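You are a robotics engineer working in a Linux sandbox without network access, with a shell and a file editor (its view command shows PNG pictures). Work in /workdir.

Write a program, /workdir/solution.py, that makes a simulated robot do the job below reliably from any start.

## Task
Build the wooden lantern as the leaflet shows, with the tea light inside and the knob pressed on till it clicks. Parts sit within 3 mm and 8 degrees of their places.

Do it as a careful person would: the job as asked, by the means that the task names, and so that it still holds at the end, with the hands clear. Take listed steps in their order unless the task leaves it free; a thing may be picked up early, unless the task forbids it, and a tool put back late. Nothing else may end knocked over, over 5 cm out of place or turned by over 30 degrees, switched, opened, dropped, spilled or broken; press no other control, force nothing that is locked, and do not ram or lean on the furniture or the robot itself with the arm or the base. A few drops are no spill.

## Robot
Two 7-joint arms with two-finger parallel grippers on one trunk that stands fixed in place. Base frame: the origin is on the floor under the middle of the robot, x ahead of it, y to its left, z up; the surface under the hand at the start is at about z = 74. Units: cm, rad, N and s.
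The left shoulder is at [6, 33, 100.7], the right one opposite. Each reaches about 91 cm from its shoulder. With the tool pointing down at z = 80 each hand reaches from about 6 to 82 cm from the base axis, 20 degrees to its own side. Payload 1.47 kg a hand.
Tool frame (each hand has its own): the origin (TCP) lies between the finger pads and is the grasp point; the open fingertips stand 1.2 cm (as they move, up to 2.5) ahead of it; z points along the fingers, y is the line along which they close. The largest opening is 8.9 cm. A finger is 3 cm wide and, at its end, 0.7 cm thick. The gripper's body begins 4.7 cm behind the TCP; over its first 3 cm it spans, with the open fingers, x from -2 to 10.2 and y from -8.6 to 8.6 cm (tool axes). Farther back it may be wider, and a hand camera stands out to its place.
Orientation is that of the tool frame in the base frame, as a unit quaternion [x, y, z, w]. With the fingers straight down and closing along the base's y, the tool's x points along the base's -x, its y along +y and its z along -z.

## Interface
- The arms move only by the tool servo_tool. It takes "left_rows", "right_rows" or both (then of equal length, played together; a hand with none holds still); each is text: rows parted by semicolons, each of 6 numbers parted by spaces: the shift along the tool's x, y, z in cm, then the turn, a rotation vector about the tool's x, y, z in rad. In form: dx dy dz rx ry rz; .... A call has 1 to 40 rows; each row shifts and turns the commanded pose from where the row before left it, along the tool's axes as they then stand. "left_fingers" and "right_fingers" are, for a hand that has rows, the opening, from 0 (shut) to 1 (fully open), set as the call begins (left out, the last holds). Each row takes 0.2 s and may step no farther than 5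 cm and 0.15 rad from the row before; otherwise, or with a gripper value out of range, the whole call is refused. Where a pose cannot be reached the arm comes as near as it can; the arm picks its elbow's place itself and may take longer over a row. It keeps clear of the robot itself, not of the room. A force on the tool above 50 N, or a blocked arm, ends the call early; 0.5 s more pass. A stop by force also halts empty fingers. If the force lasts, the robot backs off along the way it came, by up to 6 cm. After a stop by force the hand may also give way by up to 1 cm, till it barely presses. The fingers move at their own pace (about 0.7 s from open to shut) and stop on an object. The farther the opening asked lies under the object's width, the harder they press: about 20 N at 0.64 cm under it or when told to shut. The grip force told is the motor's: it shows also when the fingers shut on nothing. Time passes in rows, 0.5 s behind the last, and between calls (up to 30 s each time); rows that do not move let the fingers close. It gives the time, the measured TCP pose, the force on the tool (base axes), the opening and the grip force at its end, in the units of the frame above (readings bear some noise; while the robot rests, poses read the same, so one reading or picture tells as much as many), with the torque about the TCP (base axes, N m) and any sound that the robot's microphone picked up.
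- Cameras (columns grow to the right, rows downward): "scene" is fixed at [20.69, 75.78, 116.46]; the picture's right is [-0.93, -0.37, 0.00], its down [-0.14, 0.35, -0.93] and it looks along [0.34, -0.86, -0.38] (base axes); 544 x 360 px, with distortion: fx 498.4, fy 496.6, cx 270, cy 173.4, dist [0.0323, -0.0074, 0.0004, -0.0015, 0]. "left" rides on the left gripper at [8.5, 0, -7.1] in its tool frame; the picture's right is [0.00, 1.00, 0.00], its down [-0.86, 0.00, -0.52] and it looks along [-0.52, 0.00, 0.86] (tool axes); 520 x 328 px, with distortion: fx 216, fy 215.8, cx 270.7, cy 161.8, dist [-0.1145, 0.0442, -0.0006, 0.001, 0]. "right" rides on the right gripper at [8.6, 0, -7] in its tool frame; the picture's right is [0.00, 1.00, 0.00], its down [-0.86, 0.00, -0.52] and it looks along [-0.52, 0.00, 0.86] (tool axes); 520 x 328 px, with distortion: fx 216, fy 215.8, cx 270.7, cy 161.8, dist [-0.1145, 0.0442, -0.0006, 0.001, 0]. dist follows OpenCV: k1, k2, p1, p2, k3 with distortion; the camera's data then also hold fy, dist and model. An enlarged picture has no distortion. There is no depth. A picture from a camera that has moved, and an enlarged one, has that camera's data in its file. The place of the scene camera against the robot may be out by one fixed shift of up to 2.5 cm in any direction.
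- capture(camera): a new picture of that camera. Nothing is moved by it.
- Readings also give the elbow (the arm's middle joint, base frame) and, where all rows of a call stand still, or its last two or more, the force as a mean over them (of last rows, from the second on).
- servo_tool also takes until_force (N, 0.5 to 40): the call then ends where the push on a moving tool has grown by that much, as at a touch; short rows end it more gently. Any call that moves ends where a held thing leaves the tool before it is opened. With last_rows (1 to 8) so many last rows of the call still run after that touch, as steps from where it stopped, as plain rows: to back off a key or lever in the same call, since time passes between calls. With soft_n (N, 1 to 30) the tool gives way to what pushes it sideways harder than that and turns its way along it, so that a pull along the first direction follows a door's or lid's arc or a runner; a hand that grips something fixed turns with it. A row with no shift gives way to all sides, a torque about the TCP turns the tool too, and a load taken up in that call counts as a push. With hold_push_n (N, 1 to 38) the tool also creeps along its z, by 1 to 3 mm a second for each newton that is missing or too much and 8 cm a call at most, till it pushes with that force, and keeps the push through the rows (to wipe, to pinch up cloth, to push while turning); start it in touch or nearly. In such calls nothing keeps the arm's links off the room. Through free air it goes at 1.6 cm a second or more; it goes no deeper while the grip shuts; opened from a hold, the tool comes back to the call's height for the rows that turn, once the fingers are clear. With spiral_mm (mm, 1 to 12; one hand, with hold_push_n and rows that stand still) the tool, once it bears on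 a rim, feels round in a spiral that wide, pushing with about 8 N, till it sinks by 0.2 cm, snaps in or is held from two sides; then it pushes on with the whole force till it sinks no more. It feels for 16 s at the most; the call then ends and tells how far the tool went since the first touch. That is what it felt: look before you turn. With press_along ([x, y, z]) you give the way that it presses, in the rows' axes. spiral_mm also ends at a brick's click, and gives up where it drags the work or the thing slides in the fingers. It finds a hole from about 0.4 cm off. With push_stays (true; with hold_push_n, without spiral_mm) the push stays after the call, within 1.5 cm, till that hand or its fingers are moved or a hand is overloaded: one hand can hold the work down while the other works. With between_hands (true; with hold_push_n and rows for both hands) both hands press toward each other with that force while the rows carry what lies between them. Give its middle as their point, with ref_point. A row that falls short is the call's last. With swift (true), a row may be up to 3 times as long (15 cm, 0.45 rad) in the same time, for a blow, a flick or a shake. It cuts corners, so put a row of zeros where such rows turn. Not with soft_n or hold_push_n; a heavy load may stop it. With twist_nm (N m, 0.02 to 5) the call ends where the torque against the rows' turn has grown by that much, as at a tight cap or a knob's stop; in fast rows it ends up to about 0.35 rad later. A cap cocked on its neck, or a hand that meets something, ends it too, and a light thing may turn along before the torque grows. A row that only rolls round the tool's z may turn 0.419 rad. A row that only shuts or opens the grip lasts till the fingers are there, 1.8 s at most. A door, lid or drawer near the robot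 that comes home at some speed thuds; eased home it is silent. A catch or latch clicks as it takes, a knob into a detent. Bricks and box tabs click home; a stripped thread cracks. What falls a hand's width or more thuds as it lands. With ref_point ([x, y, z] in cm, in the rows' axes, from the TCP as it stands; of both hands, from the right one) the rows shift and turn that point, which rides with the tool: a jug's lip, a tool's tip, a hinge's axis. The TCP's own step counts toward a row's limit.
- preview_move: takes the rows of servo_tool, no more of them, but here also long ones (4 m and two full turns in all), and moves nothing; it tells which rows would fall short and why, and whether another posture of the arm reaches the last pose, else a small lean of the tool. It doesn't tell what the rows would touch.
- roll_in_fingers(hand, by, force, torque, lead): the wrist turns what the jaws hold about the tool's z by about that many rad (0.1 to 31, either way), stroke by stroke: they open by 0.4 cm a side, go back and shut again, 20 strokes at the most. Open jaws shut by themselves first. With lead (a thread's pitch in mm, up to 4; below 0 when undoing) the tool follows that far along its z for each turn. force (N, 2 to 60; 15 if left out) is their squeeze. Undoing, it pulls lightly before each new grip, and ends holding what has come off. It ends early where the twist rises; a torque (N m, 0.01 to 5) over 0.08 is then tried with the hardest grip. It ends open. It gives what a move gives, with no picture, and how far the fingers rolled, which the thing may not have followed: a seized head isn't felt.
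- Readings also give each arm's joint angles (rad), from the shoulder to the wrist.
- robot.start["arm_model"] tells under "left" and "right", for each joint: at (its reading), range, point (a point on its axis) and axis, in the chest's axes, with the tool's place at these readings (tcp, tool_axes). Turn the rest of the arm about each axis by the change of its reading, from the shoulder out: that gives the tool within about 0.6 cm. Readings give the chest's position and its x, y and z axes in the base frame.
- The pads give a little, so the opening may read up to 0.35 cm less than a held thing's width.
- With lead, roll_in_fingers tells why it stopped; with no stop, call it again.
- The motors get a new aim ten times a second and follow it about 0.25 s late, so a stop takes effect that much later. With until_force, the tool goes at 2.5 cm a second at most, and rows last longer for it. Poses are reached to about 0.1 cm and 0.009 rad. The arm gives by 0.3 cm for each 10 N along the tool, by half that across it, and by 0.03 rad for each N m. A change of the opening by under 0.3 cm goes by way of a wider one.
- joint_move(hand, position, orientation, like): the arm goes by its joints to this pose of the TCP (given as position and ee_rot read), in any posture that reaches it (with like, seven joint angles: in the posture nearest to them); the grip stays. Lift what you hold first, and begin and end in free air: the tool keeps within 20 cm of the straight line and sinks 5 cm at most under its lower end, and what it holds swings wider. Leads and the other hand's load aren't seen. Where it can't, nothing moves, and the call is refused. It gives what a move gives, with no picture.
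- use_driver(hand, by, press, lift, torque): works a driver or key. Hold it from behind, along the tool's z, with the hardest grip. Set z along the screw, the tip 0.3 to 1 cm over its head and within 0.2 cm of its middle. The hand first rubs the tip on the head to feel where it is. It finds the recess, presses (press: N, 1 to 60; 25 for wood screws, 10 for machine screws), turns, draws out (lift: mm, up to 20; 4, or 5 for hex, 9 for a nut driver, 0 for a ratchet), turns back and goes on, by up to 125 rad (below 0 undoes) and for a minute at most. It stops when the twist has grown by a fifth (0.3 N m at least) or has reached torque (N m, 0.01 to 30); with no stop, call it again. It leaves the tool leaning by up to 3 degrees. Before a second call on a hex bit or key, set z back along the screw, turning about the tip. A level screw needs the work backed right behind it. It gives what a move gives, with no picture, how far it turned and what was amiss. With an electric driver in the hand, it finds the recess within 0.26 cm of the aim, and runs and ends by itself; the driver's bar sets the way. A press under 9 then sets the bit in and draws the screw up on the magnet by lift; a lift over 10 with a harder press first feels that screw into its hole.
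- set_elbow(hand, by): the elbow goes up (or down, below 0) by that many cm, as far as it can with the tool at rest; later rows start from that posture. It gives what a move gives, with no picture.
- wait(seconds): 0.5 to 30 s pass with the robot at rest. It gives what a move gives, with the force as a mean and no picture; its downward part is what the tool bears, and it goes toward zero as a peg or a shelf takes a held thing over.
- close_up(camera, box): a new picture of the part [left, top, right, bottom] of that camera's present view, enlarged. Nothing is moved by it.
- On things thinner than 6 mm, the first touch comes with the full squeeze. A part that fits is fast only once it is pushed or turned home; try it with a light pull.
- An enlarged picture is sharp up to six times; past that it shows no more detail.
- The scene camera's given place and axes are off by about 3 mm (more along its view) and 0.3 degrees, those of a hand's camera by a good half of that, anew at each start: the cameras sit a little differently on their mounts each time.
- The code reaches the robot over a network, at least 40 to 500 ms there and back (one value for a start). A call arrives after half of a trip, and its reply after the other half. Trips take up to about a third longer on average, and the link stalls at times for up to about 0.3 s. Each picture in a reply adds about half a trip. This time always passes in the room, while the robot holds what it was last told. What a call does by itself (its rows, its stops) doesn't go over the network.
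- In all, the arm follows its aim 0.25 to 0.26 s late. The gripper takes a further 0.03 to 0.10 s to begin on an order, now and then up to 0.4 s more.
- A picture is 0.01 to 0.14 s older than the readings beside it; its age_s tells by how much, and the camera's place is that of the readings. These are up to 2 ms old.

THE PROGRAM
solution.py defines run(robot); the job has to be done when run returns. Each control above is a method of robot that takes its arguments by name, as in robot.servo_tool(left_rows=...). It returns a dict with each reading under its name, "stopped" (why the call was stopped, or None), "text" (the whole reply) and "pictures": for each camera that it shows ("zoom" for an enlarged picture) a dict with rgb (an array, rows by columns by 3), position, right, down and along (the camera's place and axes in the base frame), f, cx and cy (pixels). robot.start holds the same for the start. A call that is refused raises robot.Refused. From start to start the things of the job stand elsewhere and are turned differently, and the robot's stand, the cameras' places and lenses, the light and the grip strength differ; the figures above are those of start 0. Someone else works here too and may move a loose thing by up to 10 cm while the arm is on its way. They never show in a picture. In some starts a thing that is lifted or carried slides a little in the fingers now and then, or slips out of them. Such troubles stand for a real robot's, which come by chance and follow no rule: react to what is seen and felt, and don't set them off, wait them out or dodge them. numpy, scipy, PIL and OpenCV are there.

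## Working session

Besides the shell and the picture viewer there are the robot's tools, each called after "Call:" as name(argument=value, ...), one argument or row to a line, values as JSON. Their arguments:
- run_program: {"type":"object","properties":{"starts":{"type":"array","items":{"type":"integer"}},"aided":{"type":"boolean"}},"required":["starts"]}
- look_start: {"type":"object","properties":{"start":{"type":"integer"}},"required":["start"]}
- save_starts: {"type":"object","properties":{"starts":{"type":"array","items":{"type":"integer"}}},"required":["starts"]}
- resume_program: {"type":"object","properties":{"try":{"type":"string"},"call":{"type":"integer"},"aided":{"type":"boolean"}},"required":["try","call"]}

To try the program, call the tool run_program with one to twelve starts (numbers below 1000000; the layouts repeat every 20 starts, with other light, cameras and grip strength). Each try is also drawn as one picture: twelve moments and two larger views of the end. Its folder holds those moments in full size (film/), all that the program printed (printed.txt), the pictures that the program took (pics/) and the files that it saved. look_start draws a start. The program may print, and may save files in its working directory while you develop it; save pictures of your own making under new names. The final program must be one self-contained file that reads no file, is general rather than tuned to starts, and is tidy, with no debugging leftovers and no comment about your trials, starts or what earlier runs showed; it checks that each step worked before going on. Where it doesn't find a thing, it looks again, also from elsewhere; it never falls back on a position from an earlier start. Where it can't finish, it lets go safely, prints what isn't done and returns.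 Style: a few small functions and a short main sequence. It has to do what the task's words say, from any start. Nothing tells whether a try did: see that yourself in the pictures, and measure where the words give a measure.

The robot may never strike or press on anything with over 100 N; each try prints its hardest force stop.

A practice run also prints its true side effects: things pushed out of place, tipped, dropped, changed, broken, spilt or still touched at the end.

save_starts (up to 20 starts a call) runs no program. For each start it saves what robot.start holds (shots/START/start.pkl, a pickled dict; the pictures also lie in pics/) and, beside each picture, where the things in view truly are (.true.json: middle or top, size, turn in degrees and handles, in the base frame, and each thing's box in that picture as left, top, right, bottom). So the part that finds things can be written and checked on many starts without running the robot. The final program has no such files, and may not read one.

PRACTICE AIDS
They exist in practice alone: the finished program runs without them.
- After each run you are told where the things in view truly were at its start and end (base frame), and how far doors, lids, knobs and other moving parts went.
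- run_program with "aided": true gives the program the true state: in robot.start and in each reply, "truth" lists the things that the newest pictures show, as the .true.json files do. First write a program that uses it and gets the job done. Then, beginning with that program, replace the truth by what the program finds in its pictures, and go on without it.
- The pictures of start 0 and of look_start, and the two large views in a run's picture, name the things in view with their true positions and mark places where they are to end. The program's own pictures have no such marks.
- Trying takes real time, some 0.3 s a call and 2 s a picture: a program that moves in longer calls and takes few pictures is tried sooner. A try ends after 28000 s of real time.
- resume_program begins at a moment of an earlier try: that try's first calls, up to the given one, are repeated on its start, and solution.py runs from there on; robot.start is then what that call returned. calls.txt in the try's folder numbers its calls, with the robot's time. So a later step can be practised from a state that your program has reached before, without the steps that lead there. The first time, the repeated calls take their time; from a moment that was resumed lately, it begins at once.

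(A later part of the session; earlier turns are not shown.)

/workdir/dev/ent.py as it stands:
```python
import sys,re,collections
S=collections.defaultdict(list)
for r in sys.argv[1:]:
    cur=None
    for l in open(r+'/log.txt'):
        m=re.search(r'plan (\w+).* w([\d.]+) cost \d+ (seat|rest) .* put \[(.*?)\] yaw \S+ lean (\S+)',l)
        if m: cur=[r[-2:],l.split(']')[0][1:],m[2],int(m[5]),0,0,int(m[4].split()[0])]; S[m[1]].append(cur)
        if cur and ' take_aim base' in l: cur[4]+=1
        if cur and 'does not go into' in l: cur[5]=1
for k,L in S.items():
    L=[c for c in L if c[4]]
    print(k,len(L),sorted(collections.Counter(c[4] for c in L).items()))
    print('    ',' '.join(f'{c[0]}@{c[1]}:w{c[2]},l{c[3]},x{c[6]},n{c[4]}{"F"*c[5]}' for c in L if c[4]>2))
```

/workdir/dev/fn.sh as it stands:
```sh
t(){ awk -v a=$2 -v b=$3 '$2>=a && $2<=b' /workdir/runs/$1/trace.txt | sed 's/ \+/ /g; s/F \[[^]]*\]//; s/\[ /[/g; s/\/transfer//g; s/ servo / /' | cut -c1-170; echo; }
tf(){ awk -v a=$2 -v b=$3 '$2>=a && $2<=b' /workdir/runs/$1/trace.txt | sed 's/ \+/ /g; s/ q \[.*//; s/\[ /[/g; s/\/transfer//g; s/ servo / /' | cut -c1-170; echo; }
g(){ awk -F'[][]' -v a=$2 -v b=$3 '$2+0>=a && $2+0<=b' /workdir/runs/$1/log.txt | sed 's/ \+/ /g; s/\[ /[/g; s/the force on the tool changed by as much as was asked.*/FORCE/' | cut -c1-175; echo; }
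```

Call:
run_program(
  starts=[50,53,56,58,59,61,62,64],
  aided=true,
)

```text
start 50: the program ran to its end; ended at 1544 s after 790 calls; force stops 0; side effects: none; picture: runs/026_start50/film.png
truly, at the start (base frame, cm): battery tea light middle [49.9, -9.1, 76.8], turned 12.0 degrees; lantern post middle [57.5, 33.0, 81.3], turned -90.0 degrees; lantern post middle [62.5, 33.0, 81.3], turned -90.0 degrees; lantern post middle [67.5, 33.0, 81.3], turned -90.0 degrees; lantern post middle [72.5, 33.0, 81.3], turned -90.0 degrees; lantern panel middle [59.0, 21.0, 80.1], turned -90.0 degrees; lantern panel middle [63.0, 21.0, 80.1], turned -90.0 degrees; lantern panel middle [67.0, 21.0, 80.1], turned -90.0 degrees; lantern panel middle [71.0, 21.0, 80.1], turned -90.0 degrees; lantern frame middle [68.5, -12.5, 75.5], turned -86.0 degrees; lantern roof middle [53.3, -30.2, 78.0], turned -53.0 degrees; lantern knob middle [75.7, 0.5, 76.2], turned -128.0 degrees; lantern project board middle [61.0, 3.5, 75.1], turned -90.0 degrees; lantern base middle [65.0, 3.5, 75.8], turned -90.0 degrees
truly, at the end (base frame, cm): battery tea light middle [65.0, 3.1, 78.0], turned 30.0 degrees; lantern post middle [69.1, -1.2, 81.9], turned -91.0 degrees; lantern post middle [69.3, 7.3, 81.9], turned -1.0 degrees; lantern post middle [60.7, -1.0, 81.9], turned 89.0 degrees; lantern post middle [60.9, 7.4, 81.9], turned -90.0 degrees; lantern panel middle [69.2, 3.1, 81.9], turned -91.0 degrees; lantern panel middle [60.8, 3.2, 81.9], turned 89.0 degrees; lantern panel middle [65.2, 7.4, 81.9], turned -1.0 degrees; lantern panel middle [64.9, -1.0, 81.9], turned -1.0 degrees; lantern frame middle [65.0, 3.2, 87.8], turned 179.0 degrees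; lantern roof middle [64.9, 3.2, 90.7], turned 179.0 degrees; lantern knob middle [64.9, 3.2, 94.1], turned -112.0 degrees

start 53: the program ran to its end; ended at 1658 s after 858 calls; force stops 0; side effects: none; picture: runs/026_start53/film.png
truly, at the start (base frame, cm): battery tea light middle [36.1, -12.2, 76.8], turned -112.0 degrees; lantern post middle [42.5, 23.0, 81.3], turned -90.0 degrees; lantern post middle [47.5, 23.0, 81.3], turned -90.0 degrees; lantern post middle [52.5, 23.0, 81.3], turned -90.0 degrees; lantern post middle [57.5, 23.0, 81.3], turned -90.0 degrees; lantern panel middle [44.0, 11.0, 80.1], turned -90.0 degrees; lantern panel middle [48.0, 11.0, 80.1], turned -90.0 degrees; lantern panel middle [52.0, 11.0, 80.1], turned -90.0 degrees; lantern panel middle [56.0, 11.0, 80.1], turned -90.0 degrees; lantern frame middle [55.4, -20.8, 75.5], turned 74.0 degrees; lantern roof middle [47.4, -39.2, 78.0], turned 53.0 degrees; lantern knob middle [32.9, -23.2, 76.2], turned 53.0 degrees; lantern base middle [50.0, -6.5, 75.8], turned -90.0 degrees; lantern project board middle [46.0, -6.5, 75.1], turned -90.0 degrees; yellow baby t-shirt middle [54.1, 92.3, 76.0], its own corners (two of the hem, then the upper outer ends) [[47.5, 92.3, 74.2], [48.8, 95.2, 74.8], [50.1, 100.5, 74.1], [56.4, 88.4, 74.1]], the middle of its top edge [56.0, 98.5, 74.2], 30% lying open; blue sock middle [69.9, 49.0, 74.4], its own corners (two of the hem, then the upper outer ends) [[55.8, 52.8, 74.5], [69.1, 42.5, 74.5], [85.1, 49.7, 74.6], [82.4, 54.8, 74.7]], the middle of its top edge [67.0, 49.5, 74.1], 100% lying open
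truly, at the end (base frame, cm): battery tea light middle [50.0, -6.7, 78.0], turned -115.0 degrees; lantern post middle [54.2, -10.8, 81.9], turned -90.0 degrees; lantern post middle [54.2, -2.4, 81.9], turned -90.0 degrees; lantern post middle [45.8, -10.8, 81.9], turned -179.0 degrees; lantern post middle [45.7, -2.4, 81.9], turned -90.0 degrees; lantern panel middle [54.2, -6.6, 81.9], turned -90.0 degrees; lantern panel middle [50.1, -10.9, 81.9], turned 0.0 degrees; lantern panel middle [50.0, -2.4, 81.9], turned -180.0 degrees; lantern panel middle [45.8, -6.6, 81.9], turned 90.0 degrees; lantern frame middle [49.9, -6.7, 87.8], turned 0.0 degrees; lantern roof middle [50.0, -6.7, 90.7], turned 90.0 degrees; lantern knob middle [50.0, -6.7, 94.1], turned 69.0 degrees

start 56: the program ran to its end; ended at 1447 s after 691 calls; force stops 0; side effects: none; picture: runs/026_start56/film.png
truly, at the start (base frame, cm): battery tea light middle [62.3, 0.4, 76.5], turned -104.0 degrees; lantern post middle [42.5, 28.0, 81.3], turned -90.0 degrees; lantern post middle [47.5, 28.0, 81.3], turned -90.0 degrees; lantern post middle [52.5, 28.0, 81.3], turned -90.0 degrees; lantern post middle [57.5, 28.0, 81.3], turned -90.0 degrees; lantern panel middle [44.0, 16.0, 80.1], turned -90.0 degrees; lantern panel middle [48.0, 16.0, 80.1], turned -90.0 degrees; lantern panel middle [52.0, 16.0, 80.1], turned -90.0 degrees; lantern panel middle [56.0, 16.0, 80.1], turned -90.0 degrees; lantern frame middle [56.7, -20.1, 75.5], turned 10.0 degrees; lantern roof middle [38.6, -35.2, 78.0], turned 91.0 degrees; lantern knob middle [50.5, -31.2, 76.2], turned 46.0 degrees; lantern project board middle [46.0, -1.5, 75.1], turned -90.0 degrees; lantern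 base middle [50.0, -1.5, 75.8], turned -90.0 degrees; blue sock middle [69.9, 44.5, 74.4], its own corners (two of the hem, then the upper outer ends) [[55.8, 48.2, 74.5], [69.1, 37.9, 74.5], [85.1, 45.2, 74.6], [82.4, 50.2, 74.7]], the middle of its top edge [67.1, 45.0, 74.1], 100% lying open; blue sock middle [69.9, 54.0, 74.4], its own corners (two of the hem, then the upper outer ends) [[55.8, 57.7, 74.5], [69.1, 47.4, 74.5], [85.1, 54.7, 74.6], [82.4, 59.7, 74.7]], the middle of its top edge [67.1, 54.5, 74.1], 100% lying open
truly, at the end (base frame, cm): battery tea light middle [50.0, -1.7, 78.0], turned 114.0 degrees; lantern post middle [54.3, -5.8, 81.9], turned -90.0 degrees; lantern post middle [54.2, 2.6, 81.9], turned -89.0 degrees; lantern post middle [45.9, -5.8, 81.9], turned -90.0 degrees; lantern post middle [45.8, 2.6, 81.9], turned -90.0 degrees; lantern panel middle [50.0, 2.6, 81.9], turned 179.0 degrees; lantern panel middle [54.3, -1.6, 81.9], turned -89.0 degrees; lantern panel middle [50.0, -5.8, 81.9], turned 0.0 degrees; lantern panel middle [45.8, -1.7, 81.9], turned -90.0 degrees; lantern frame middle [50.1, -1.6, 87.8], turned 0.0 degrees; lantern roof middle [50.1, -1.5, 90.7], turned 90.0 degrees; lantern knob middle [50.1, -1.5, 94.1], turned 167.0 degrees

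start 58: the program ran to its end; ended at 1768 s after 891 calls; force stops 0; side effects: none; picture: runs/026_start58/film.png
truly, at the start (base frame, cm): battery tea light middle [40.7, -17.8, 76.8], turned -89.0 degrees; lantern post middle [47.5, 23.0, 81.3], turned -90.0 degrees; lantern post middle [52.5, 23.0, 81.3], turned -90.0 degrees; lantern post middle [57.5, 23.0, 81.3], turned -90.0 degrees; lantern post middle [62.5, 23.0, 81.3], turned -90.0 degrees; lantern panel middle [49.0, 11.0, 80.1], turned -90.0 degrees; lantern panel middle [53.0, 11.0, 80.1], turned -90.0 degrees; lantern panel middle [57.0, 11.0, 80.1], turned -90.0 degrees; lantern panel middle [61.0, 11.0, 80.1], turned -90.0 degrees; lantern frame middle [58.5, -22.5, 75.5], turned -86.0 degrees; lantern roof middle [46.2, -36.8, 78.0], turned 80.0 degrees; lantern knob middle [55.9, -39.2, 76.2], turned -98.0 degrees; lantern base middle [55.0, -6.5, 75.8], turned -90.0 degrees; lantern project board middle [51.0, -6.5, 75.1], turned -90.0 degrees; yellow baby t-shirt middle [59.1, 92.3, 76.0], its own corners (two of the hem, then the upper outer ends) [[52.5, 92.3, 74.2], [53.8, 95.2, 74.8], [55.1, 100.5, 74.1], [61.4, 88.4, 74.1]], the middle of its top edge [61.0, 98.5, 74.2], 30% lying open
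truly, at the end (base frame, cm): battery tea light middle [54.6, -6.6, 78.0], turned -95.0 degrees; lantern post middle [59.0, -10.4, 81.9], turned -86.0 degrees; lantern post middle [58.5, -2.1, 81.9], turned 4.0 degrees; lantern post middle [50.6, -10.9, 81.9], turned -86.0 degrees; lantern post middle [50.1, -2.5, 81.9], turned -86.0 degrees; lantern panel middle [54.3, -2.3, 81.9], turned 3.0 degrees; lantern panel middle [54.8, -10.7, 81.9], turned 3.0 degrees; lantern panel middle [58.8, -6.3, 81.9], turned -86.0 degrees; lantern panel middle [50.3, -6.7, 81.9], turned 94.0 degrees; lantern frame middle [54.6, -6.5, 87.8], turned -86.0 degrees; lantern roof middle [54.6, -6.6, 90.7], turned 94.0 degrees; lantern knob middle [54.6, -6.6, 94.1], turned -59.0 degrees

start 59: the program ran to its end; ended at 1192 s after 650 calls; force stops 0; side effects: none; picture: runs/026_start59/film.png
truly, at the start (base frame, cm): battery tea light middle [48.1, -25.7, 76.8], turned -97.0 degrees; lantern post middle [52.5, 33.0, 81.3], turned -90.0 degrees; lantern post middle [57.5, 33.0, 81.3], turned -90.0 degrees; lantern post middle [62.5, 33.0, 81.3], turned -90.0 degrees; lantern post middle [67.5, 33.0, 81.3], turned -90.0 degrees; lantern panel middle [54.0, 21.0, 80.1], turned -90.0 degrees; lantern panel middle [58.0, 21.0, 80.1], turned -90.0 degrees; lantern panel middle [62.0, 21.0, 80.1], turned -90.0 degrees; lantern panel middle [66.0, 21.0, 80.1], turned -90.0 degrees; lantern frame middle [63.5, -12.5, 75.5], turned -86.0 degrees; lantern roof middle [72.6, -27.8, 77.7], turned -113.0 degrees; lantern knob middle [47.4, -17.0, 76.2], turned -106.0 degrees; lantern base middle [60.0, 3.5, 75.8], turned -90.0 degrees; lantern project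 board middle [56.0, 3.5, 75.1], turned -90.0 degrees
truly, at the end (base frame, cm): battery tea light middle [58.9, 3.7, 78.0], turned -71.0 degrees; lantern post middle [63.4, -0.1, 81.9], turned -85.0 degrees; lantern post middle [62.8, 8.3, 81.9], turned -86.0 degrees; lantern post middle [55.1, -0.7, 81.9], turned -86.0 degrees; lantern post middle [54.4, 7.6, 81.9], turned -86.0 degrees; lantern panel middle [63.1, 4.1, 81.9], turned 94.0 degrees; lantern panel middle [59.3, -0.5, 81.9], turned 4.0 degrees; lantern panel middle [58.6, 7.9, 81.9], turned 4.0 degrees; lantern panel middle [54.8, 3.5, 81.9], turned -85.0 degrees; lantern frame middle [59.0, 3.7, 87.8], turned -86.0 degrees; lantern roof middle [59.0, 3.7, 90.7], turned 5.0 degrees; lantern knob middle [59.0, 3.7, 94.1], turned -77.0 degrees

start 61: the program ran to its end; ended at 1251 s after 589 calls; force stops 0; side effects: none; picture: runs/026_start61/film.png
truly, at the start (base frame, cm): battery tea light middle [40.6, 16.4, 76.8], turned 54.0 degrees; lantern post middle [47.5, 28.0, 81.3], turned -90.0 degrees; lantern post middle [52.5, 28.0, 81.3], turned -90.0 degrees; lantern post middle [57.5, 28.0, 81.3], turned -90.0 degrees; lantern post middle [62.5, 28.0, 81.3], turned -90.0 degrees; lantern panel middle [49.0, 16.0, 80.1], turned -90.0 degrees; lantern panel middle [53.0, 16.0, 80.1], turned -90.0 degrees; lantern panel middle [57.0, 16.0, 80.1], turned -90.0 degrees; lantern panel middle [61.0, 16.0, 80.1], turned -90.0 degrees; lantern frame middle [58.5, -17.5, 75.5], turned -86.0 degrees; lantern roof middle [45.8, -38.4, 77.9], turned -63.0 degrees; lantern knob middle [38.1, -23.1, 76.2], turned -88.0 degrees; lantern base middle [55.0, -1.5, 75.8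], turned -90.0 degrees; lantern project board middle [51.0, -1.5, 75.1], turned -90.0 degrees
truly, at the end (base frame, cm): battery tea light middle [54.9, -1.6, 78.0], turned 168.0 degrees; lantern post middle [59.2, -5.7, 81.9], turned -90.0 degrees; lantern post middle [59.2, 2.6, 81.9], turned -89.0 degrees; lantern post middle [50.8, -5.8, 81.9], turned -90.0 degrees; lantern post middle [50.7, 2.6, 81.9], turned -90.0 degrees; lantern panel middle [59.2, -1.6, 81.9], turned -89.0 degrees; lantern panel middle [50.8, -1.7, 81.9], turned -89.0 degrees; lantern panel middle [55.1, -5.7, 81.9], turned 0.0 degrees; lantern panel middle [54.9, 2.6, 81.9], turned 0.0 degrees; lantern frame middle [55.0, -1.6, 87.8], turned -89.0 degrees; lantern roof middle [55.0, -1.5, 90.7], turned 1.0 degrees; lantern knob middle [55.0, -1.5, 94.1], turned -74.0 degrees

start 62: the program ran to its end; ended at 1876 s after 826 calls; force stops 0; side effects: none; picture: runs/026_start62/film.png
truly, at the start (base frame, cm): battery tea light middle [28.2, -26.5, 76.8], turned 161.0 degrees; lantern post middle [37.5, 18.0, 81.3], turned -90.0 degrees; lantern post middle [42.5, 18.0, 81.3], turned -90.0 degrees; lantern post middle [47.5, 18.0, 81.3], turned -90.0 degrees; lantern post middle [52.5, 18.0, 81.3], turned -90.0 degrees; lantern panel middle [39.0, 6.0, 80.1], turned -90.0 degrees; lantern panel middle [43.0, 6.0, 80.1], turned -90.0 degrees; lantern panel middle [47.0, 6.0, 80.1], turned -90.0 degrees; lantern panel middle [51.0, 6.0, 80.1], turned -90.0 degrees; lantern frame middle [48.5, -27.5, 75.5], turned -86.0 degrees; lantern roof middle [44.2, -54.0, 77.1], turned -63.0 degrees; lantern knob middle [49.5, -38.9, 76.2], turned 100.0 degrees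; lantern project board middle [41.0, -11.5, 75.1], turned -90.0 degrees; lantern base middle [45.0, -11.5, 75.8], turned -90.0 degrees; lantern leaflet middle [68.7, -3.9, 87.3], turned -88.0 degrees
truly, at the end (base frame, cm): battery tea light middle [44.5, -11.5, 78.0], turned 157.0 degrees; lantern post middle [49.0, -15.6, 81.9], turned -177.0 degrees; lantern post middle [48.6, -7.2, 81.9], turned -88.0 degrees; lantern post middle [40.5, -16.0, 81.9], turned -88.0 degrees; lantern post middle [40.2, -7.5, 81.9], turned -177.0 degrees; lantern panel middle [48.8, -11.4, 81.9], turned -87.0 degrees; lantern panel middle [40.4, -11.8, 81.9], turned -87.0 degrees; lantern panel middle [44.7, -15.8, 81.9], turned 2.0 degrees; lantern panel middle [44.3, -7.3, 81.9], turned 3.0 degrees; lantern frame middle [44.6, -11.5, 87.8], turned -87.0 degrees; lantern roof middle [44.6, -11.5, 90.7], turned 3.0 degrees; lantern knob middle [44.6, -11.5, 94.1], turned 122.0 degrees

start 64: the program ran to its end; ended at 2041 s after 908 calls; force stops 0; side effects: none; picture: runs/026_start64/film.png
truly, at the start (base frame, cm): battery tea light middle [36.8, -22.7, 76.8], turned -170.0 degrees; lantern post middle [42.5, 33.0, 81.3], turned -90.0 degrees; lantern post middle [47.5, 33.0, 81.3], turned -90.0 degrees; lantern post middle [52.5, 33.0, 81.3], turned -90.0 degrees; lantern post middle [57.5, 33.0, 81.3], turned -90.0 degrees; lantern panel middle [44.0, 21.0, 80.1], turned -90.0 degrees; lantern panel middle [48.0, 21.0, 80.1], turned -90.0 degrees; lantern panel middle [52.0, 21.0, 80.1], turned -90.0 degrees; lantern panel middle [56.0, 21.0, 80.1], turned -90.0 degrees; lantern frame middle [53.5, -12.5, 75.5], turned -86.0 degrees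; lantern roof middle [44.6, -34.7, 77.7], turned -116.0 degrees; lantern knob middle [38.2, -16.8, 76.2], turned 135.0 degrees; lantern base middle [50.0, 3.5, 75.8], turned -90.0 degrees; lantern project board middle [46.0, 3.5, 75.1], turned -90.0 degrees; lantern leaflet middle [72.7, -2.6, 87.3], turned -89.0 degrees
truly, at the end (base frame, cm): battery tea light middle [47.9, 2.1, 78.0], turned -133.0 degrees; lantern post middle [53.1, -0.8, 81.9], turned -73.0 degrees; lantern post middle [50.7, 7.3, 81.9], turned -73.0 degrees; lantern post middle [45.1, -3.2, 81.9], turned -73.0 degrees; lantern post middle [42.7, 4.9, 81.9], turned -73.0 degrees; lantern panel middle [51.9, 3.4, 81.9], turned -73.0 degrees; lantern panel middle [49.1, -2.0, 81.9], turned 17.0 degrees; lantern panel middle [46.7, 6.1, 81.9], turned 17.0 degrees; lantern panel middle [43.9, 0.9, 81.9], turned 107.0 degrees; lantern frame middle [47.9, 2.1, 87.8], turned -73.0 degrees; lantern roof middle [47.9, 2.1, 90.7], turned -163.0 degrees; lantern knob middle [47.9, 2.1, 94.1], turned -10.0 degrees
```

```bash
cd /workdir/dev; . ./fn.sh; cp -r ../src ../src_v6; python3 drops.py ../runs/026_start* | cut -c1-220; python3 ent.py ../runs/026_start*; for r in ../runs/026_start*; do echo $r $(grep "examine panel" $r/log.txt | grep -E "at \[.* 8[12]\.[0-9]+ *\] tilt [0-9] " | awk '{print $NF}' | sort | uniq -c | tr '\n' ';') $(grep -c snap $r/log.txt) $(grep go_over $r/log.txt | awk '{print $3-$5}' | tr '\n' ' '); done; grep -h "Trying again" ../runs/026*/log.txt | sed 's/.*again://' | sort | uniq -c
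```

```text
== 026_start50
 332 DROP post [65.33 23. 94.04] | id s0.81 [60,33,77] e0.1 t90 | pos:l1.8/14s | pos:l1.8/0s | 
 482 DROP post [61.34 1.74 86.07] | 
 488 SLIP | LEFT ARM WAS STOPPED ON | id s0.70 [63,11,77] e0.1 t96 | pos:l1.8/49s | pos:l1.8/0s | pan:l0.4/20s | pan:l0.4/15s | 
 754 DROP panel [65. -1.13 95.89] | id s0.77 [53,-2,75] e0.1 t90 | PANEL IS HARD TO TAKE | pan:l0.4/7s | pan:l0.4/6s | pan:l7.3/90r | pan:r7.3/40s | 
 1280 DROP roof [62.39 -3.96 94.13] | id s0.94 [72,-15,77] e0.1 t129 | ROOF IS HARD TO TAKE | roo:l1.35/190r | id s0.93 [61,-22,78] e0.1 t0 | roo:r3.0/3s | kno:r2.48/2s | [1537] PRINT THE LANTERN IS
== 026_start53
 538 DROP panel [51. 4.84 88.48] | id s0.77 [51,7,81] e0.1 t0 | pan:r0.4/3s | pan:l0.4/3s | 
 735 DROP panel [48.33 -2.2 95.84] | id s0.90 [47,4,77] e0.1 t92 | pan:r7.3/102r | pan:r7.3/48s | PANEL IS NOT WHERE IT | id s0.89 [38,-7,75] e0.1 t90 | PANEL IS HARD TO TAKE | pan:r7.3/132r | pan:r7.3/59s | PANEL DOES N
 1393 DROP frame [55. -19.35 91.47] | id s0.82 [55,-21,75] e0.1 t0 | fra:r3.0/1s | roo:r3.0/1s | 
 1515 DROP roof [48.87 -24.41 91.46] | id s0.84 [48,-26,78] e0.1 t0 | roo:r3.0/1s | kno:r2.48/1s | [1650] PRINT THE LANTERN IS
== 026_start56
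 418 DROP panel [50.74 4.32 95.75] | id s0.70 [49,13,80] e0.2 t90 | PANEL IS HARD TO TAKE | pan:l7.3/33s | pan:l0.4/18s | pan:l0.4/3s | 
 659 DROP panel [51.75 6.9 95.17] | id s0.84 [52,13,76] e0.2 t90 | pan:l7.3/43s | id s0.85 [57,2,78] e0.2 t90 | pan:r0.4/84s | fra:r3.0/1s | roo:r3.0/0s | 
 1168 DROP knob [50.24 -11.96 95.69] | id s0.97 [44,-16,76] e0.1 t90 | KNOB IS HARD TO TAKE | kno:r2.48/130r | kno:r2.48/66r | kno:r2.48/1s | [1439] PRINT THE LANTERN IS
== 026_start58
 250 SLIP | id s0.69 [59,-4,78] e0.1 t90 | pos:r1.8/66r | pos:r1.8/14s | pos:l1.8/1s x2 | 
 605 DROP panel [55.02 0.66 95.16] | id s0.99 [55,-3,79] e0.1 t78 | PANEL IS HARD TO TAKE | pan:l0.4/9s | pan:l0.4/10s | 
 881 DROP panel [55.91 2.17 94.9] | id s0.86 [50,13,76] e0.1 t90 | PANEL IS HARD TO TAKE | pan:r7.3/132r | pan:r7.3/46s | PANEL IS NOT WHERE IT | id s0.81 [42,-18,75] e0.1 t90 | pan:r7.3/44s | PANEL DOES NOT GO INTO | pa
== 026_start59
 376 DROP panel [63.8 3.41 95.91] | id s0.88 [59,6,81] e0.1 t42 | pan:l0.4/56s | pan:l0.4/8s | pan:l0.4/7s | 
 610 DROP panel [60.62 15.7 88.11] | id s0.81 [56,15,77] e0.2 t89 | PANEL IS HARD TO TAKE | pan:l0.4/3s | pan:l7.3/138r | pan:l7.3/40s | fra:r3.0/1s | 
 1037 DROP roof [70.23 -22.02 83.53] | id s0.91 [73,-25,78] e0.1 t12 | roo:r3.0/9s | kno:r2.48/1s | [1185] PRINT THE LANTERN IS
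== 026_start61
 479 DROP panel [53.87 7.5 94.91] | id s0.90 [57,2,80] e0.3 t90 | pan:l0.4/159r | id s0.81 [42,11,75] e0.2 t90 | PANEL IS HARD TO TAKE | pan:l0.4/7s | pan:l0.4/3s | pan:r7.3/110r | pan:r7.3/35s
== 026_start62
 546 DROP panel [43.53 1.79 93.7] | id s0.94 [38,4,76] e0.1 t90 | PANEL IS HARD TO TAKE | pan:r0.4/6s | 
 679 DROP panel [46.25 -1.37 90.94] | id s0.97 [45,-8,79] e0.1 t86 | pan:l0/296r | PANEL IS HARD TO TAKE | pan:l0.4/3s | 
 882 DROP panel [48.74 -2.39 95.91] | id s0.77 [52,-8,79] e0.2 t90 | PANEL IS HARD TO TAKE | pan:r7.3/174r | pan:r7.3/45s | pan:r7.3/89r | pan:r7.3/49s | pan:r0.4/196r | id s0.80 [41,-39,75] e0.1 t90 | pan:r7.3/111r | pa
== 026_start64
 394 DROP panel [48.94 12.07 94.71] | id s0.96 [50,7,79] e0.2 t82 | pan:r0/330r | PANEL IS HARD TO TAKE | pan:l0.4/6s x2 | 
 634 DROP panel [50. 15.85 92.65] | id s0.91 [44,18,77] e0.2 t91 | PANEL IS HARD TO TAKE | pan:l0.4/3s | PANEL DOES NOT GO INTO | pan:l0.4/4s | pan:l0/271r | pan:r7.3/144r | pan:r7.3/50s | pan:l7.3/92r | pan:l7.3/53s | 
 1456 DROP roof [47.34 -4.99 94.15] | id s0.79 [52,-20,77] e0.1 t134 | ROOF IS HARD TO TAKE | roo:r1.35/190r | id s0.95 [50,-24,78] e0.1 t0 | roo:r3.0/0s | kno:r2.48/0s | 
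 1668 DROP knob [42.35 -8.69 92.83] | id s0.83 [40,-4,76] e0.1 t90 | KNOB IS HARD TO TAKE | kno:r2.48/165r | RIGHT ARM WAS STOPPED ON | kno:l2.48/161r | LEFT ARM WAS STOPPED ON | kno:r2.48/163r | kno:r2.48/0s | [2034] PR
knob 8 [(1, 8)]
     
tea 8 [(1, 8)]
     
post 32 [(1, 30), (2, 2)]
     
panel 35 [(1, 29), (2, 2), (4, 1), (8, 3)]
     53@1076:w7.3,l45,x48,n8F 58@771:w0.4,l0,x59,n4 58@1142:w7.3,l45,x54,n8F 64@712:w0.4,l0,x46,n8F
frame 8 [(1, 8)]
     
roof 8 [(1, 8)]
     
../runs/026_start50 9 0; 1 0 0 0 1 0
../runs/026_start53 15 0; 1 0 0 0
../runs/026_start56 11 0; 1 0 0 0
../runs/026_start58 10 0; 1 1; 1 0 0 0
../runs/026_start59 11 0; 1 0 0 0
../runs/026_start61 9 0; 1 0 0
../runs/026_start62 14 0; 1 0 0 0 0
../runs/026_start64 11 0; 1 0 0
      1  the frame slipped out of the fingers
      2  the knob slipped out of the fingers
      1  the left arm was stopped on its way: stopped in row 20 (left hand): the force on the tool changed by as much as was asked; the commanded pose now lies on the row's line, as far along as the tool got
      1  the left arm was stopped on its way: stopped in row 3 (left hand): the force on the tool changed by as much as was asked; the commanded pose now lies on the row's line, as far along as the tool got
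      3  the panel does not go into its seat
      2  the panel is not where it was
     15  the panel slipped out of the fingers
      2  the post slipped out of the fingers
      1  the right arm was stopped on its way: stopped in row 18 (right hand): the force on the tool changed by as much as was asked; the commanded pose now lies on the row's line, as far along as the tool got
      4  the roof slipped out of the fingers
```

```bash
cd /workdir/dev; . ./fn.sh; g 026_start64 394 900 | cut -c1-165 | sed 's/tyaw//; s/ttilt//; s/stopped in//' | grep -v "examine base"
```

```text
[394] SOUND thud 208 cross/travel/enter
[394] DROP panel [48.94 12.07 94.71]
[398] PRINT Trying again: the panel slipped out of the fingers
[404] fit#36 call 215 examine panel l s=0.05 d=[-0.61 -0.01 0.04] [-0.4 2. 0.3] at [48.32 12.06 94.73] tilt 2 err [-1.48 5.46 15.53]  170.0  82
[420] fit#37 call 225 identify panel l s=0.98 d=[-0.65 -3.09 -2.18] [-98.7 -22.6 -40.2] at [49.63 6.57 79.19] tilt 98 err [-0.17 -0.03 -0.01]  170.0  82 of 
[420] identify panel near [48.94 12.07 94.69] s=0.96 at [49.63 6.57 79.19] z [-0.25 -0.96 0.14] err [-0.17 -0.03 -0.01]  170.0  82 cpu 3
[436] fit#38 call 231 examine panel l s=0.97 d=[0.01 0.02 -0.04] [0.5 0.5 -0.3] at [49.65 6.6 79.15] tilt 82 err [-0.15 -0. -0.05]  170.0  82
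[446] fit#40 call 235 refit_lantern base l s=0.68 d=[-0.01 -0.02 0.08] [0.1 -0. 0.2] at [49.79 3.41 75.86] tilt 0 err [-0.11 -0.09 0.06]  -90.0  0 of 28 fir
[446] plan panel r w0 cost 330 rest pick [50 -1 82] yaw 0 lean 0 [47 36 0 46 144] put [50 4 82] yaw 0 lean 0 [50 40 0 49 140] call 235
[516] fit#41 call 252 examine panel l s=0.92 d=[0.26 -0.44 -1.04] [-13.8 17.3 8.8] at [49.89 11.15 78.11] tilt 66 err [-0.11 -0.05 0.01]  -174.0  66
[524] fit#43 call 256 refit_lantern base l s=0.58 d=[0.02 0.02 0.03] [0. -0.1 -0.2] at [49.81 3.43 75.81] tilt 0 err [-0.09 -0.07 0.01]  -90.0  0 of 28 firs
[524] PRINT Putting off: the panel is hard to take where it lies
[524] fit#44 call 256 refit_lantern base l s=0.83 d=[0.03 0.03 -0.02] [-0. -0. -0.3] at [49.82 3.44 75.76] tilt 0 err [-0.08 -0.06 -0.04]  -90.0  0 of 27 fi
[562] fit#45 call 260 examine panel l s=0.94 d=[-0.22 -0.01 0.01] [-0.1 0.4 0.5] at [47.86 20.95 80.09] tilt 0 err [-0.14 -0.05 -0.01]  -90.0  0
[562] plan panel l w0.4 cost 6 seat pick [48 21 85] yaw 90 lean -0 [37 -16 0 44 -74] put [50 -1 87] yaw 180 lean -0 [49 -38 0 53 38] call 260
[568] fit#46 call 263 take panel l s=0.95 d=[0.03 -0.06 -0. ] [0. -0.1 -0.1] at [47.89 20.89 80.09] tilt 0 err [-0.11 -0.11 -0.01]  -90.0  0
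[581] fit#47 call 270 take_aim panel l s=1.00 d=[-0.1 -0.01 -0.01] [0. 0.7 -0. ] at [49.66 -0.83 94.12] tilt 1 err [0.06 -0.03 0.12]  0.0  0
[581] fit#48 call 270 take_aim base l s=0.60 d=[0. 0.03 0. ] [0. -0. 0.1] at [49.82 3.47 75.76] tilt 0 err [-0.08 -0.03 -0.04]  -90.0  0
[609] fit#49 call 287 examine panel l s=0.96 d=[0. -0.05 0.02] [0.1 -0. 0.1] at [49.85 -0.78 81.86] tilt 0 err [0.05 0.02 -0.04]  0.0  0
[618] fit#51 call 292 examine panel l s=0.92 d=[-0.2 -0. 0.09] [-0. 0.3 0.4] at [51.88 20.94 80.17] tilt 0 err [-0.12 -0.06 0.07]  -90.0  0
[618] plan panel l w0.4 cost 6 seat pick [52 21 85] yaw 90 lean -0 [41 -15 0 46 -75] put [46 3 87] yaw 90 lean -0 [43 -37 0 49 -53] call 292
[625] fit#52 call 295 take panel l s=0.96 d=[0. 0. -0.] [0. -0.1 -0. ] at [51.88 20.94 80.17] tilt 0 err [-0.12 -0.06 0.07]  -90.0  0
[634] DROP panel [50. 15.85 92.65]
[638] PRINT Trying again: the panel slipped out of the fingers
[644] fit#53 call 308 examine panel l s=0.09 d=[-0.03 -0.32 -0.53] [5.8 -1.6 -10.9] at [50.04 15.56 92.09] tilt 6 err [-5.96 -5.44 11.99]  -90.0  0
[661] fit#54 call 318 identify panel l s=0.93 d=[-2.53 -0.93 -4.5 ] [-19. 87.3 -35.3] at [43.78 18.26 76.57] tilt 87 err [-0.22 -0.04 0.07]  -100.0  91 of 6
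[661] identify panel near [50.08 15.88 92.62] s=0.91 at [43.79 18.26 76.58] z [-0.98 0.17 -0.04] err [-0.21 -0.04 0.08]  -100.0  91 cpu 4
[678] fit#55 call 324 examine panel l s=1.00 d=[0.06 0.04 -0.09] [-1.2 1.6 0.2] at [43.85 18.3 76.48] tilt 91 err [-0.15 -0. -0.02]  -100.0  91
[686] PRINT Putting off: the panel is hard to take where it lies
[686] fit#56 call 328 refit_lantern base l s=0.63 d=[0.03 0.01 0. ] [0. -0.1 -0.2] at [49.78 3.43 75.79] tilt 0 err [-0.12 -0.07 -0.01]  -90.0  0 of 28 firs
[712] fit#57 call 332 examine panel l s=0.87 d=[-0.18 -0.01 0.14] [-0.1 0.3 0.4] at [55.89 20.92 80.22] tilt 0 err [-0.11 -0.08 0.12]  -90.0  0
[712] plan panel l w0.4 cost 3 seat pick [56 21 85] yaw 90 lean -0 [45 -14 0 48 -76] put [46 3 87] yaw 90 lean 0 [43 -37 0 49 -53] call 332
[718] fit#58 call 335 take panel l s=0.94 d=[0.01 -0.11 -0. ] [-0. -0.1 -0.1] at [55.9 20.81 80.22] tilt 0 err [-0.1 -0.19 0.12]  -90.0  0
[735] fit#59 call 347 take_aim panel l s=0.79 d=[-0.05 0.05 -0.12] [0.9 0. -0. ] at [45.52 3.45 93.97] tilt 1 err [-0.08 -0.15 0.07]  -90.0  0
[735] fit#60 call 347 take_aim base l s=0.63 d=[0.03 -0.03 0. ] [-0. -0. 0.2] at [49.81 3.41 75.79] tilt 0 err [-0.09 -0.09 -0.01]  -90.0  0
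[742] stop 352 dip/enter/seat_load [45.61, 3.31, 97.84] [-0.1, -0.6, 0.9]  row 6 (left hand): FORCE
[743] fit#61 call 354 take_aim panel l s=0.91 d=[0.01 0.01 -0.02] [0.3 0. 0. ] at [45.5 3.41 94.05] tilt 0 err [-0.1 -0.09 0.05]  -90.0  1
[743] fit#62 call 354 take_aim base l s=0.65 d=[0. 0.01 0. ] [-0. -0. -0.] at [49.82 3.41 75.79] tilt 0 err [-0.08 -0.09 -0.01]  -90.0  0
[747] stop 357 dip/enter/seat_load [45.5, 3.44, 97.81] [0.2, -0.1, 1.0]  row 6 (left hand): FORCE
[748] fit#63 call 359 take_aim panel l s=0.97 d=[0.01 -0.01 -0.05] [0.1 0. 0. ] at [45.44 3.4 94.06] tilt 0 err [-0.06 -0.1 -0.04]  -90.0  1
[748] fit#64 call 359 take_aim base l s=0.65 d=[0.01 -0. 0. ] [-0. -0. 0.] at [49.83 3.41 75.79] tilt 0 err [-0.07 -0.09 -0.01]  -90.0  0
[753] stop 362 dip/enter/seat_load [45.74, 3.45, 97.85] [-1.2, 0.4, 0.8]  row 6 (left hand): FORCE
[754] fit#65 call 364 take_aim panel l s=0.87 d=[-0.08 -0.01 -0. ] [0. -0.1 0. ] at [45.58 3.41 94.03] tilt 0 err [-0.12 -0.09 0.03]  -90.0  1
[754] fit#66 call 364 take_aim base l s=0.68 d=[-0.02 -0.02 0. ] [-0. -0. 0.] at [49.81 3.39 75.79] tilt 0 err [-0.09 -0.11 -0.01]  -90.0  0
[764] stop 373 dip/enter/seat_load [45.68, 3.39, 97.83] [0.1, 0.3, 0.6]  row 5 (left hand): FORCE
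[765] fit#67 call 375 take_aim panel l s=0.84 d=[0.05 -0.01 -0. ] [-0.1 0.1 0. ] at [45.61 3.36 94.05] tilt 0 err [-0.09 -0.14 0.05]  -89.0  1
[765] fit#68 call 375 take_aim base l s=0.68 d=[-0. 0. 0.] [-0. 0. -0.] at [49.8 3.39 75.79] tilt 0 err [-0.1 -0.11 -0.01]  -90.0  0
[770] stop 378 dip/enter/seat_load [45.53, 3.4, 97.81] [0.4, 0.0, 1.7]  row 7 (left hand): FORCE
[771] fit#69 call 380 take_aim panel l s=0.94 d=[0.01 0.02 -0.02] [0.2 -0.1 0. ] at [45.41 3.38 94.04] tilt 0 err [-0.09 -0.12 -0.06]  -90.0  1
[771] fit#70 call 380 take_aim base l s=0.65 d=[-0.01 0.01 0. ] [-0. 0. 0.] at [49.79 3.4 75.79] tilt 0 err [-0.11 -0.1 -0.01]  -90.0  0
[776] stop 383 dip/enter/seat_load [45.85, 3.42, 97.79] [-0.2, 0.0, 0.7]  row 7 (left hand): FORCE
[777] fit#71 call 385 take_aim panel l s=0.95 d=[-0.01 -0.01 0.04] [-0.1 0.1 -0. ] at [45.73 3.41 94.2 ] tilt 0 err [-0.07 -0.09 0. ]  -90.0  1
[777] fit#72 call 385 take_aim base l s=0.67 d=[0. -0.02 0. ] [0. -0. 0.] at [49.79 3.38 75.8 ] tilt 0 err [-0.11 -0.12 -0. ]  -90.0  0
[782] stop 388 dip/enter/seat_load [45.41, 3.41, 97.62] [0.3, 0.5, 0.3]  row 8 (left hand): FORCE
[783] fit#73 call 390 take_aim panel l s=0.92 d=[-0.02 0.03 -0.02] [0.1 0. -0. ] at [45.27 3.37 94.02] tilt 0 err [-0.13 -0.13 0.02]  -90.0  1
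[783] fit#74 call 390 take_aim base l s=0.68 d=[0.02 0.02 0. ] [0. 0. -0.] at [49.81 3.4 75.8 ] tilt 0 err [-0.09 -0.1 -0. ]  -90.0  0
[788] stop 393 dip/enter/seat_load [45.97, 3.42, 97.61] [0.2, -0.1, 1.1]  row 8 (left hand): FORCE
[798] stop 397 set_down/put_back/transfer [55.95, 20.88, 86.85] [0.5, 0.2, 0.6]  row 7 (left hand): FORCE
[801] PRINT Trying again: the panel does not go into its seat
[806] fit#75 call 403 examine panel l s=0.89 d=[0.03 0.16 -1.4 ] [0.4 -0.1 -0.3] at [55.89 20.95 80.12] tilt 0 err [-0.11 -0.05 0.02]  -90.0  0
[814] fit#76 call 408 refit_lantern base l s=0.61 d=[-0.05 0.01 0.02] [0.1 -0.1 0. ] at [49.77 3.41 75.8 ] tilt 0 err [-0.13 -0.09 0. ]  -90.0  0 of 28 firs
[814] plan panel l w0.4 cost 4 seat pick [56 21 85] yaw 90 lean 0 [45 -14 0 48 -76] put [46 3 87] yaw -89 lean -0 [43 -37 0 49 128] call 408
[840] fit#77 call 411 take panel l s=0.97 d=[0.01 -0.05 -0. ] [-0. -0. -0.1] at [55.91 20.9 80.12] tilt 0 err [-0.09 -0.1 0.02]  -90.0  0
[855] fit#78 call 418 take_aim panel l s=0.96 d=[-0.11 -0.05 -0.06] [-0.4 0. 0.1] at [45.46 3.32 94.08] tilt 0 err [-0.14 0.02 0.08]  91.0  1
[855] fit#79 call 418 take_aim base l s=0.62 d=[-0.03 0.04 -0. ] [-0.1 0. -0.2] at [49.74 3.45 75.8 ] tilt 0 err [-0.16 -0.05 -0. ]  -90.0  0
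[882] fit#80 call 430 examine panel l s=0.98 d=[0.06 -0.02 0.06] [-0.3 0.2 -0.1] at [45.59 3.4 81.93] tilt 0 err [-0.11 -0.1 0.03]  90.0  0
[892] fit#82 call 436 examine panel l s=0.98 d=[0.01 -0.1 -0.36] [7.4 -3.5 2. ] at [49.91 11.05 77.75] tilt 73 err [-0.09 -0.05 0.05]  -174.0  73
```

```bash
cd /workdir/dev; . ./fn.sh; g 026_start53 860 1290 | cut -c1-165 | sed 's/tyaw//; s/ttilt//; s/stopped in//' | grep -v "examine base"
```

```text
[866] fit#79 call 455 examine panel r s=0.86 d=[-0.05 -0.34 -0.13] [1.4 -0.5 0.3] at [35.69 -13.75 75.17] tilt 92 err [-0.01 -0.15 0.07]  0.0  90
[874] fit#80 call 459 refit_lantern base r s=0.83 d=[-0.07 -0.04 0.03] [-0. 0.1 0.2] at [50.01 -6.7 75.84] tilt 0 err [0.01 -0.1 0.04]  -90.0  0
[874] plan panel r w7.3 cost 48 seat pick [36 -18 77] yaw -90 lean -45 [25 4 57 46 142] put [48 -7 91] yaw 180 lean 45 [61 23 13 112 -23] call 459
[881] fit#81 call 462 take panel r s=0.00 d=[0. 0. 0.] [-0. 0. 0.] at [35.69 -13.75 75.1 ] tilt 90 err [-1.51 -5.45 -0. ]  0.0  90
[884] PRINT Trying again: the panel is not where it was
[892] fit#82 call 469 examine panel r s=0.05 d=[0.19 -0.48 0.03] [0.4 1.1 -0.5] at [35.87 -14.22 75.13] tilt 90 err [-1.73 -7.42 0.03]  0.0  90
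[907] fit#83 call 478 identify panel r s=0.89 d=[-0.17 3.47 -3.62] [88.4 5.3 -4.6] at [37.67 -6.79 75.07] tilt 89 err [0.07 0.01 -0.03]  0.0  90 of 4 first 
[907] identify panel near [35.69 -13.75 75.1 ] s=0.89 at [37.67 -6.79 75.07] z [0.01 -1. 0.02] err [0.07 0.01 -0.03]  0.0  90 cpu 3
[924] fit#84 call 483 examine panel r s=0.77 d=[0.06 -0.11 0.03] [2.1 0.7 -0.3] at [37.73 -6.89 75.1 ] tilt 91 err [0.13 -0.09 0. ]  0.0  90
[932] PRINT Putting off: the panel is hard to take where it lies
[932] fit#85 call 487 refit_lantern base r s=0.81 d=[0.02 0.02 0.03] [0. 0. -0.] at [50.03 -6.68 75.85] tilt 0 err [0.03 -0.08 0.05]  -90.0  0
[940] fit#86 call 491 examine post r s=0.94 d=[-0.01 -0.06 0. ] [-0.1 0.1 -0.3] at [54.25 -10.92 81.97] tilt 0 err [0.05 -0.12 0.07]  -90.0  0
[950] fit#88 call 496 examine post r s=0.93 d=[-0.04 0.09 0.05] [-0. 0. -0.1] at [54.21 -2.48 82. ] tilt 0 err [0.01 -0.08 0.1 ]  -89.0  0
[959] fit#90 call 501 examine post r s=0.95 d=[-0.01 0.02 -0. ] [0.1 -0.1 -0.5] at [45.85 -10.92 81.98] tilt 0 err [0.05 -0.12 0.08]  180.0  0
[968] fit#92 call 506 examine post r s=0.94 d=[-0.05 0.05 0.04] [-0.1 -0.2 -4. ] at [45.8 -2.5 82.03] tilt 0 err [0. -0.1 0.13]  -93.0  0
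[977] fit#94 call 511 examine panel r s=0.96 d=[-0.05 -0. 0.08] [-0.4 -0.1 -0.5] at [54.22 -6.69 81.96] tilt 0 err [0.02 -0.09 0.06]  -90.0  0
[987] fit#96 call 516 examine panel r s=0.97 d=[0.09 -0.04 -0.15] [0.4 -0.1 -0.1] at [50.12 -10.96 81.82] tilt 0 err [0.02 -0.06 -0.08]  0.0  0
[996] fit#98 call 521 examine panel r s=0.99 d=[0.06 0.01 -0.01] [-0.1 0. 0.8] at [50.08 -2.51 81.9 ] tilt 0 err [0.08 -0.11 0. ]  -179.0  0
[996] go_over 8 -> 8
[1009] fit#100 call 526 examine panel r s=0.76 d=[0.02 -0. 0.01] [0.3 2.3 0.1] at [37.75 -6.89 75.11] tilt 90 err [0.15 -0.09 0.01]  0.0  90
[1017] fit#101 call 530 refit_lantern base r s=0.79 d=[-0.01 0.01 0.02] [-0. 0.1 0.1] at [50.02 -6.7 75.83] tilt 0 err [0.02 -0.1 0.03]  -90.0  0
[1017] plan panel r w7.3 cost 132 rest pick [38 -7 77] yaw 90 lean -0 [33 39 0 27 -129] put [42 -24 77] yaw 90 lean 0 [29 15 0 26 -105] call 530
[1036] fit#102 call 533 take panel r s=0.99 d=[-0.12 0.13 -0.03] [-0.1 -0. 0.1] at [37.63 -6.76 75.06] tilt 90 err [0.03 0.04 -0.04]  0.0  90
[1055] stop 543 set_down/transfer/transfer [41.67, -23.52, 76.72] [-0.1, -0.2, 0.6]  row 14 (right hand): FORCE
[1068] fit#103 call 549 examine panel r s=0.84 d=[-0. -0.07 0.01] [1.8 -0.7 0.2] at [41.67 -23.57 75.17] tilt 92 err [-0.03 -0.07 0.07]  0.0  90
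[1076] fit#104 call 553 refit_lantern base r s=0.81 d=[0.01 0.01 0.04] [-0.1 0.1 -0. ] at [50.03 -6.69 75.85] tilt 0 err [0.03 -0.09 0.05]  -90.0  0
[1076] plan panel r w7.3 cost 59 seat pick [42 -28 77] yaw -90 lean -45 [33 -14 43 54 149] put [48 -7 91] yaw 180 lean 45 [61 23 13 112 -23] call 553
[1109] fit#105 call 556 take panel r s=1.00 d=[0.04 0.07 -0.01] [0. -0. -0.1] at [41.71 -23.51 75.1 ] tilt 90 err [0.01 -0.01 -0. ]  0.0  90
[1124] fit#106 call 563 take_aim panel r s=1.00 d=[0.05 -0.02 -0.07] [0.1 -0.5 0. ] at [45.86 -6.69 94.05] tilt 0 err [0.06 -0.09 0.05]  -90.0  0
[1124] fit#107 call 563 take_aim base r s=0.70 d=[0.25 -0.02 -0. ] [0. -0. -1.2] at [50.28 -6.71 75.85] tilt 0 err [0.28 -0.11 0.05]  -90.0  0
[1131] stop 569 dip/enter/seat_load [48.25, -6.64, 96.8] [-0.6, -0.5, 0.3]  row 6 (right hand): FORCE
[1132] fit#108 call 571 take_aim panel r s=0.98 d=[-0.02 -0.08 -0.08] [0. 0.1 0. ] at [46.15 -6.66 94.14] tilt 0 err [0.05 -0.06 0.04]  -91.0  1
[1132] fit#109 call 571 take_aim base r s=0.66 d=[0.01 -0.03 -0. ] [0. -0. 0.2] at [50.29 -6.74 75.85] tilt 0 err [0.29 -0.14 0.05]  -90.0  0
[1138] stop 576 dip/enter/seat_load [48.19, -6.61, 96.78] [0.2, 0.2, 0.1]  row 7 (right hand): FORCE
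[1140] fit#110 call 578 take_aim panel r s=0.99 d=[0.02 0.07 0.09] [0.1 -0.1 -0. ] at [45.97 -6.73 94.21] tilt 0 err [0.07 -0.03 0.01]  -90.0  0
[1140] fit#111 call 578 take_aim base r s=0.72 d=[0.09 0.01 -0. ] [-0. -0. -0.1] at [50.38 -6.73 75.85] tilt 0 err [0.38 -0.13 0.05]  -90.0  0
[1145] stop 582 dip/enter/seat_load [48.38, -6.67, 96.8] [-0.2, -0.3, 0.6]  row 7 (right hand): FORCE
[1147] fit#112 call 584 take_aim panel r s=0.98 d=[-0.04 0. -0.05] [0. 0.1 -0. ] at [46.28 -6.69 94.05] tilt 0 err [-0.02 -0.09 0.05]  -90.0  1
[1147] fit#113 call 584 take_aim base r s=0.74 d=[0. 0.02 -0. ] [-0. -0. 0.2] at [50.38 -6.72 75.85] tilt 0 err [0.38 -0.12 0.05]  -90.0  0
[1153] stop 589 dip/enter/seat_load [48.4, -6.67, 96.81] [-0.7, 0.3, 0.0]  row 6 (right hand): FORCE
[1154] fit#114 call 591 take_aim panel r s=0.98 d=[0.03 0.01 -0. ] [-0. -0.3 -0. ] at [46.15 -6.7 94.16] tilt 0 err [0.05 -0.1 -0.04]  -90.0  0
[1154] fit#115 call 591 take_aim base r s=0.73 d=[0.15 -0.02 -0.01] [-0. -0. 0.2] at [50.53 -6.74 75.84] tilt 0 err [0.53 -0.14 0.04]  -90.0  0
[1160] stop 596 dip/enter/seat_load [48.23, -6.64, 96.8] [0.8, 1.0, 0.2]  row 7 (right hand): FORCE
[1162] fit#116 call 598 take_aim panel r s=0.98 d=[0.04 -0. 0.03] [0. -0.3 0. ] at [46.18 -6.76 94.15] tilt 0 err [-0.02 -0.06 0.05]  -90.0  0
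[1162] fit#117 call 598 take_aim base r s=0.67 d=[0. -0.01 -0. ] [-0. -0. 0.2] at [50.53 -6.75 75.84] tilt 0 err [0.53 -0.15 0.04]  -90.0  0
[1170] stop 605 dip/enter/seat_load [48.54, -6.73, 96.77] [-0.3, -0.8, 0.4]  row 7 (right hand): FORCE
[1171] fit#118 call 607 take_aim panel r s=0.96 d=[0.04 -0.01 -0.01] [-0. -0.4 -0. ] at [46.62 -6.81 94.09] tilt 0 err [0.02 -0.01 -0.01]  -90.0  0
[1171] fit#119 call 607 take_aim base r s=0.74 d=[0.03 0.02 -0. ] [-0. -0. 0.] at [50.57 -6.73 75.83] tilt 0 err [0.57 -0.13 0.03]  -90.0  0
[1180] stop 615 dip/enter/seat_load [48.18, -6.7, 96.76] [0.5, -0.1, 1.1]  row 7 (right hand): FORCE
[1181] fit#120 call 617 take_aim panel r s=0.98 d=[0. -0. 0.02] [-0. -0.1 -0. ] at [46.13 -6.68 94.16] tilt 0 err [0.03 -0.08 0.06]  -90.0  0
[1181] fit#121 call 617 take_aim base r s=0.70 d=[0.05 -0.01 -0. ] [-0. -0. 0.1] at [50.62 -6.74 75.83] tilt 0 err [0.62 -0.14 0.03]  -90.0  0
[1186] stop 620 dip/enter/seat_load [48.74, -6.69, 96.77] [0.5, -0.6, 0.8]  row 7 (right hand): FORCE
[1198] stop 624 set_down/put_back/transfer [41.6, -27.89, 77.26] [0.2, -0.8, 0.1]  row 11 (right hand): FORCE
[1201] PRINT Trying again: the panel does not go into its seat
[1208] fit#122 call 631 examine panel r s=0.77 d=[-0.03 -0.08 -0.05] [-0.4 0. 0. ] at [41.63 -23.59 75.12] tilt 90 err [0.03 -0.09 0.02]  0.0  90
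[1216] fit#123 call 635 refit_lantern base r s=0.80 d=[-0.6 0.03 0.04] [-0.1 0. 0.3] at [50.02 -6.71 75.85] tilt 0 err [0.02 -0.11 0.05]  -90.0  0
[1216] plan panel r w7.3 cost 61 seat pick [42 -26 77] yaw -90 lean -52 [34 -15 47 60 154] put [44 -7 89] yaw 0 lean 37 [29 43 46 25 109] call 635
[1254] fit#124 call 638 take panel r s=1.00 d=[-0.01 -0.01 -0.01] [0. 0. -0.] at [41.62 -23.61 75.09] tilt 90 err [0.02 -0.11 -0.01]  0.0  90
[1270] fit#125 call 648 take_aim panel r s=0.98 d=[0.03 -0.01 -0.08] [0.2 0.1 0. ] at [46.05 -6.62 94.04] tilt 0 err [0.05 -0.02 0.04]  90.0  0
[1270] fit#126 call 648 take_aim base r s=0.72 d=[-0.1 0.03 0.01] [-0. -0.1 0. ] at [49.92 -6.67 75.86] tilt 0 err [-0.08 -0.07 0.06]  -90.0  0
[1290] fit#127 call 658 examine panel r s=1.00 d=[0.07 0.06 -0.03] [0.3 0.2 0.1] at [45.78 -6.62 81.9 ] tilt 0 err [-0.02 -0.02 -0. ]  90.0  0
```

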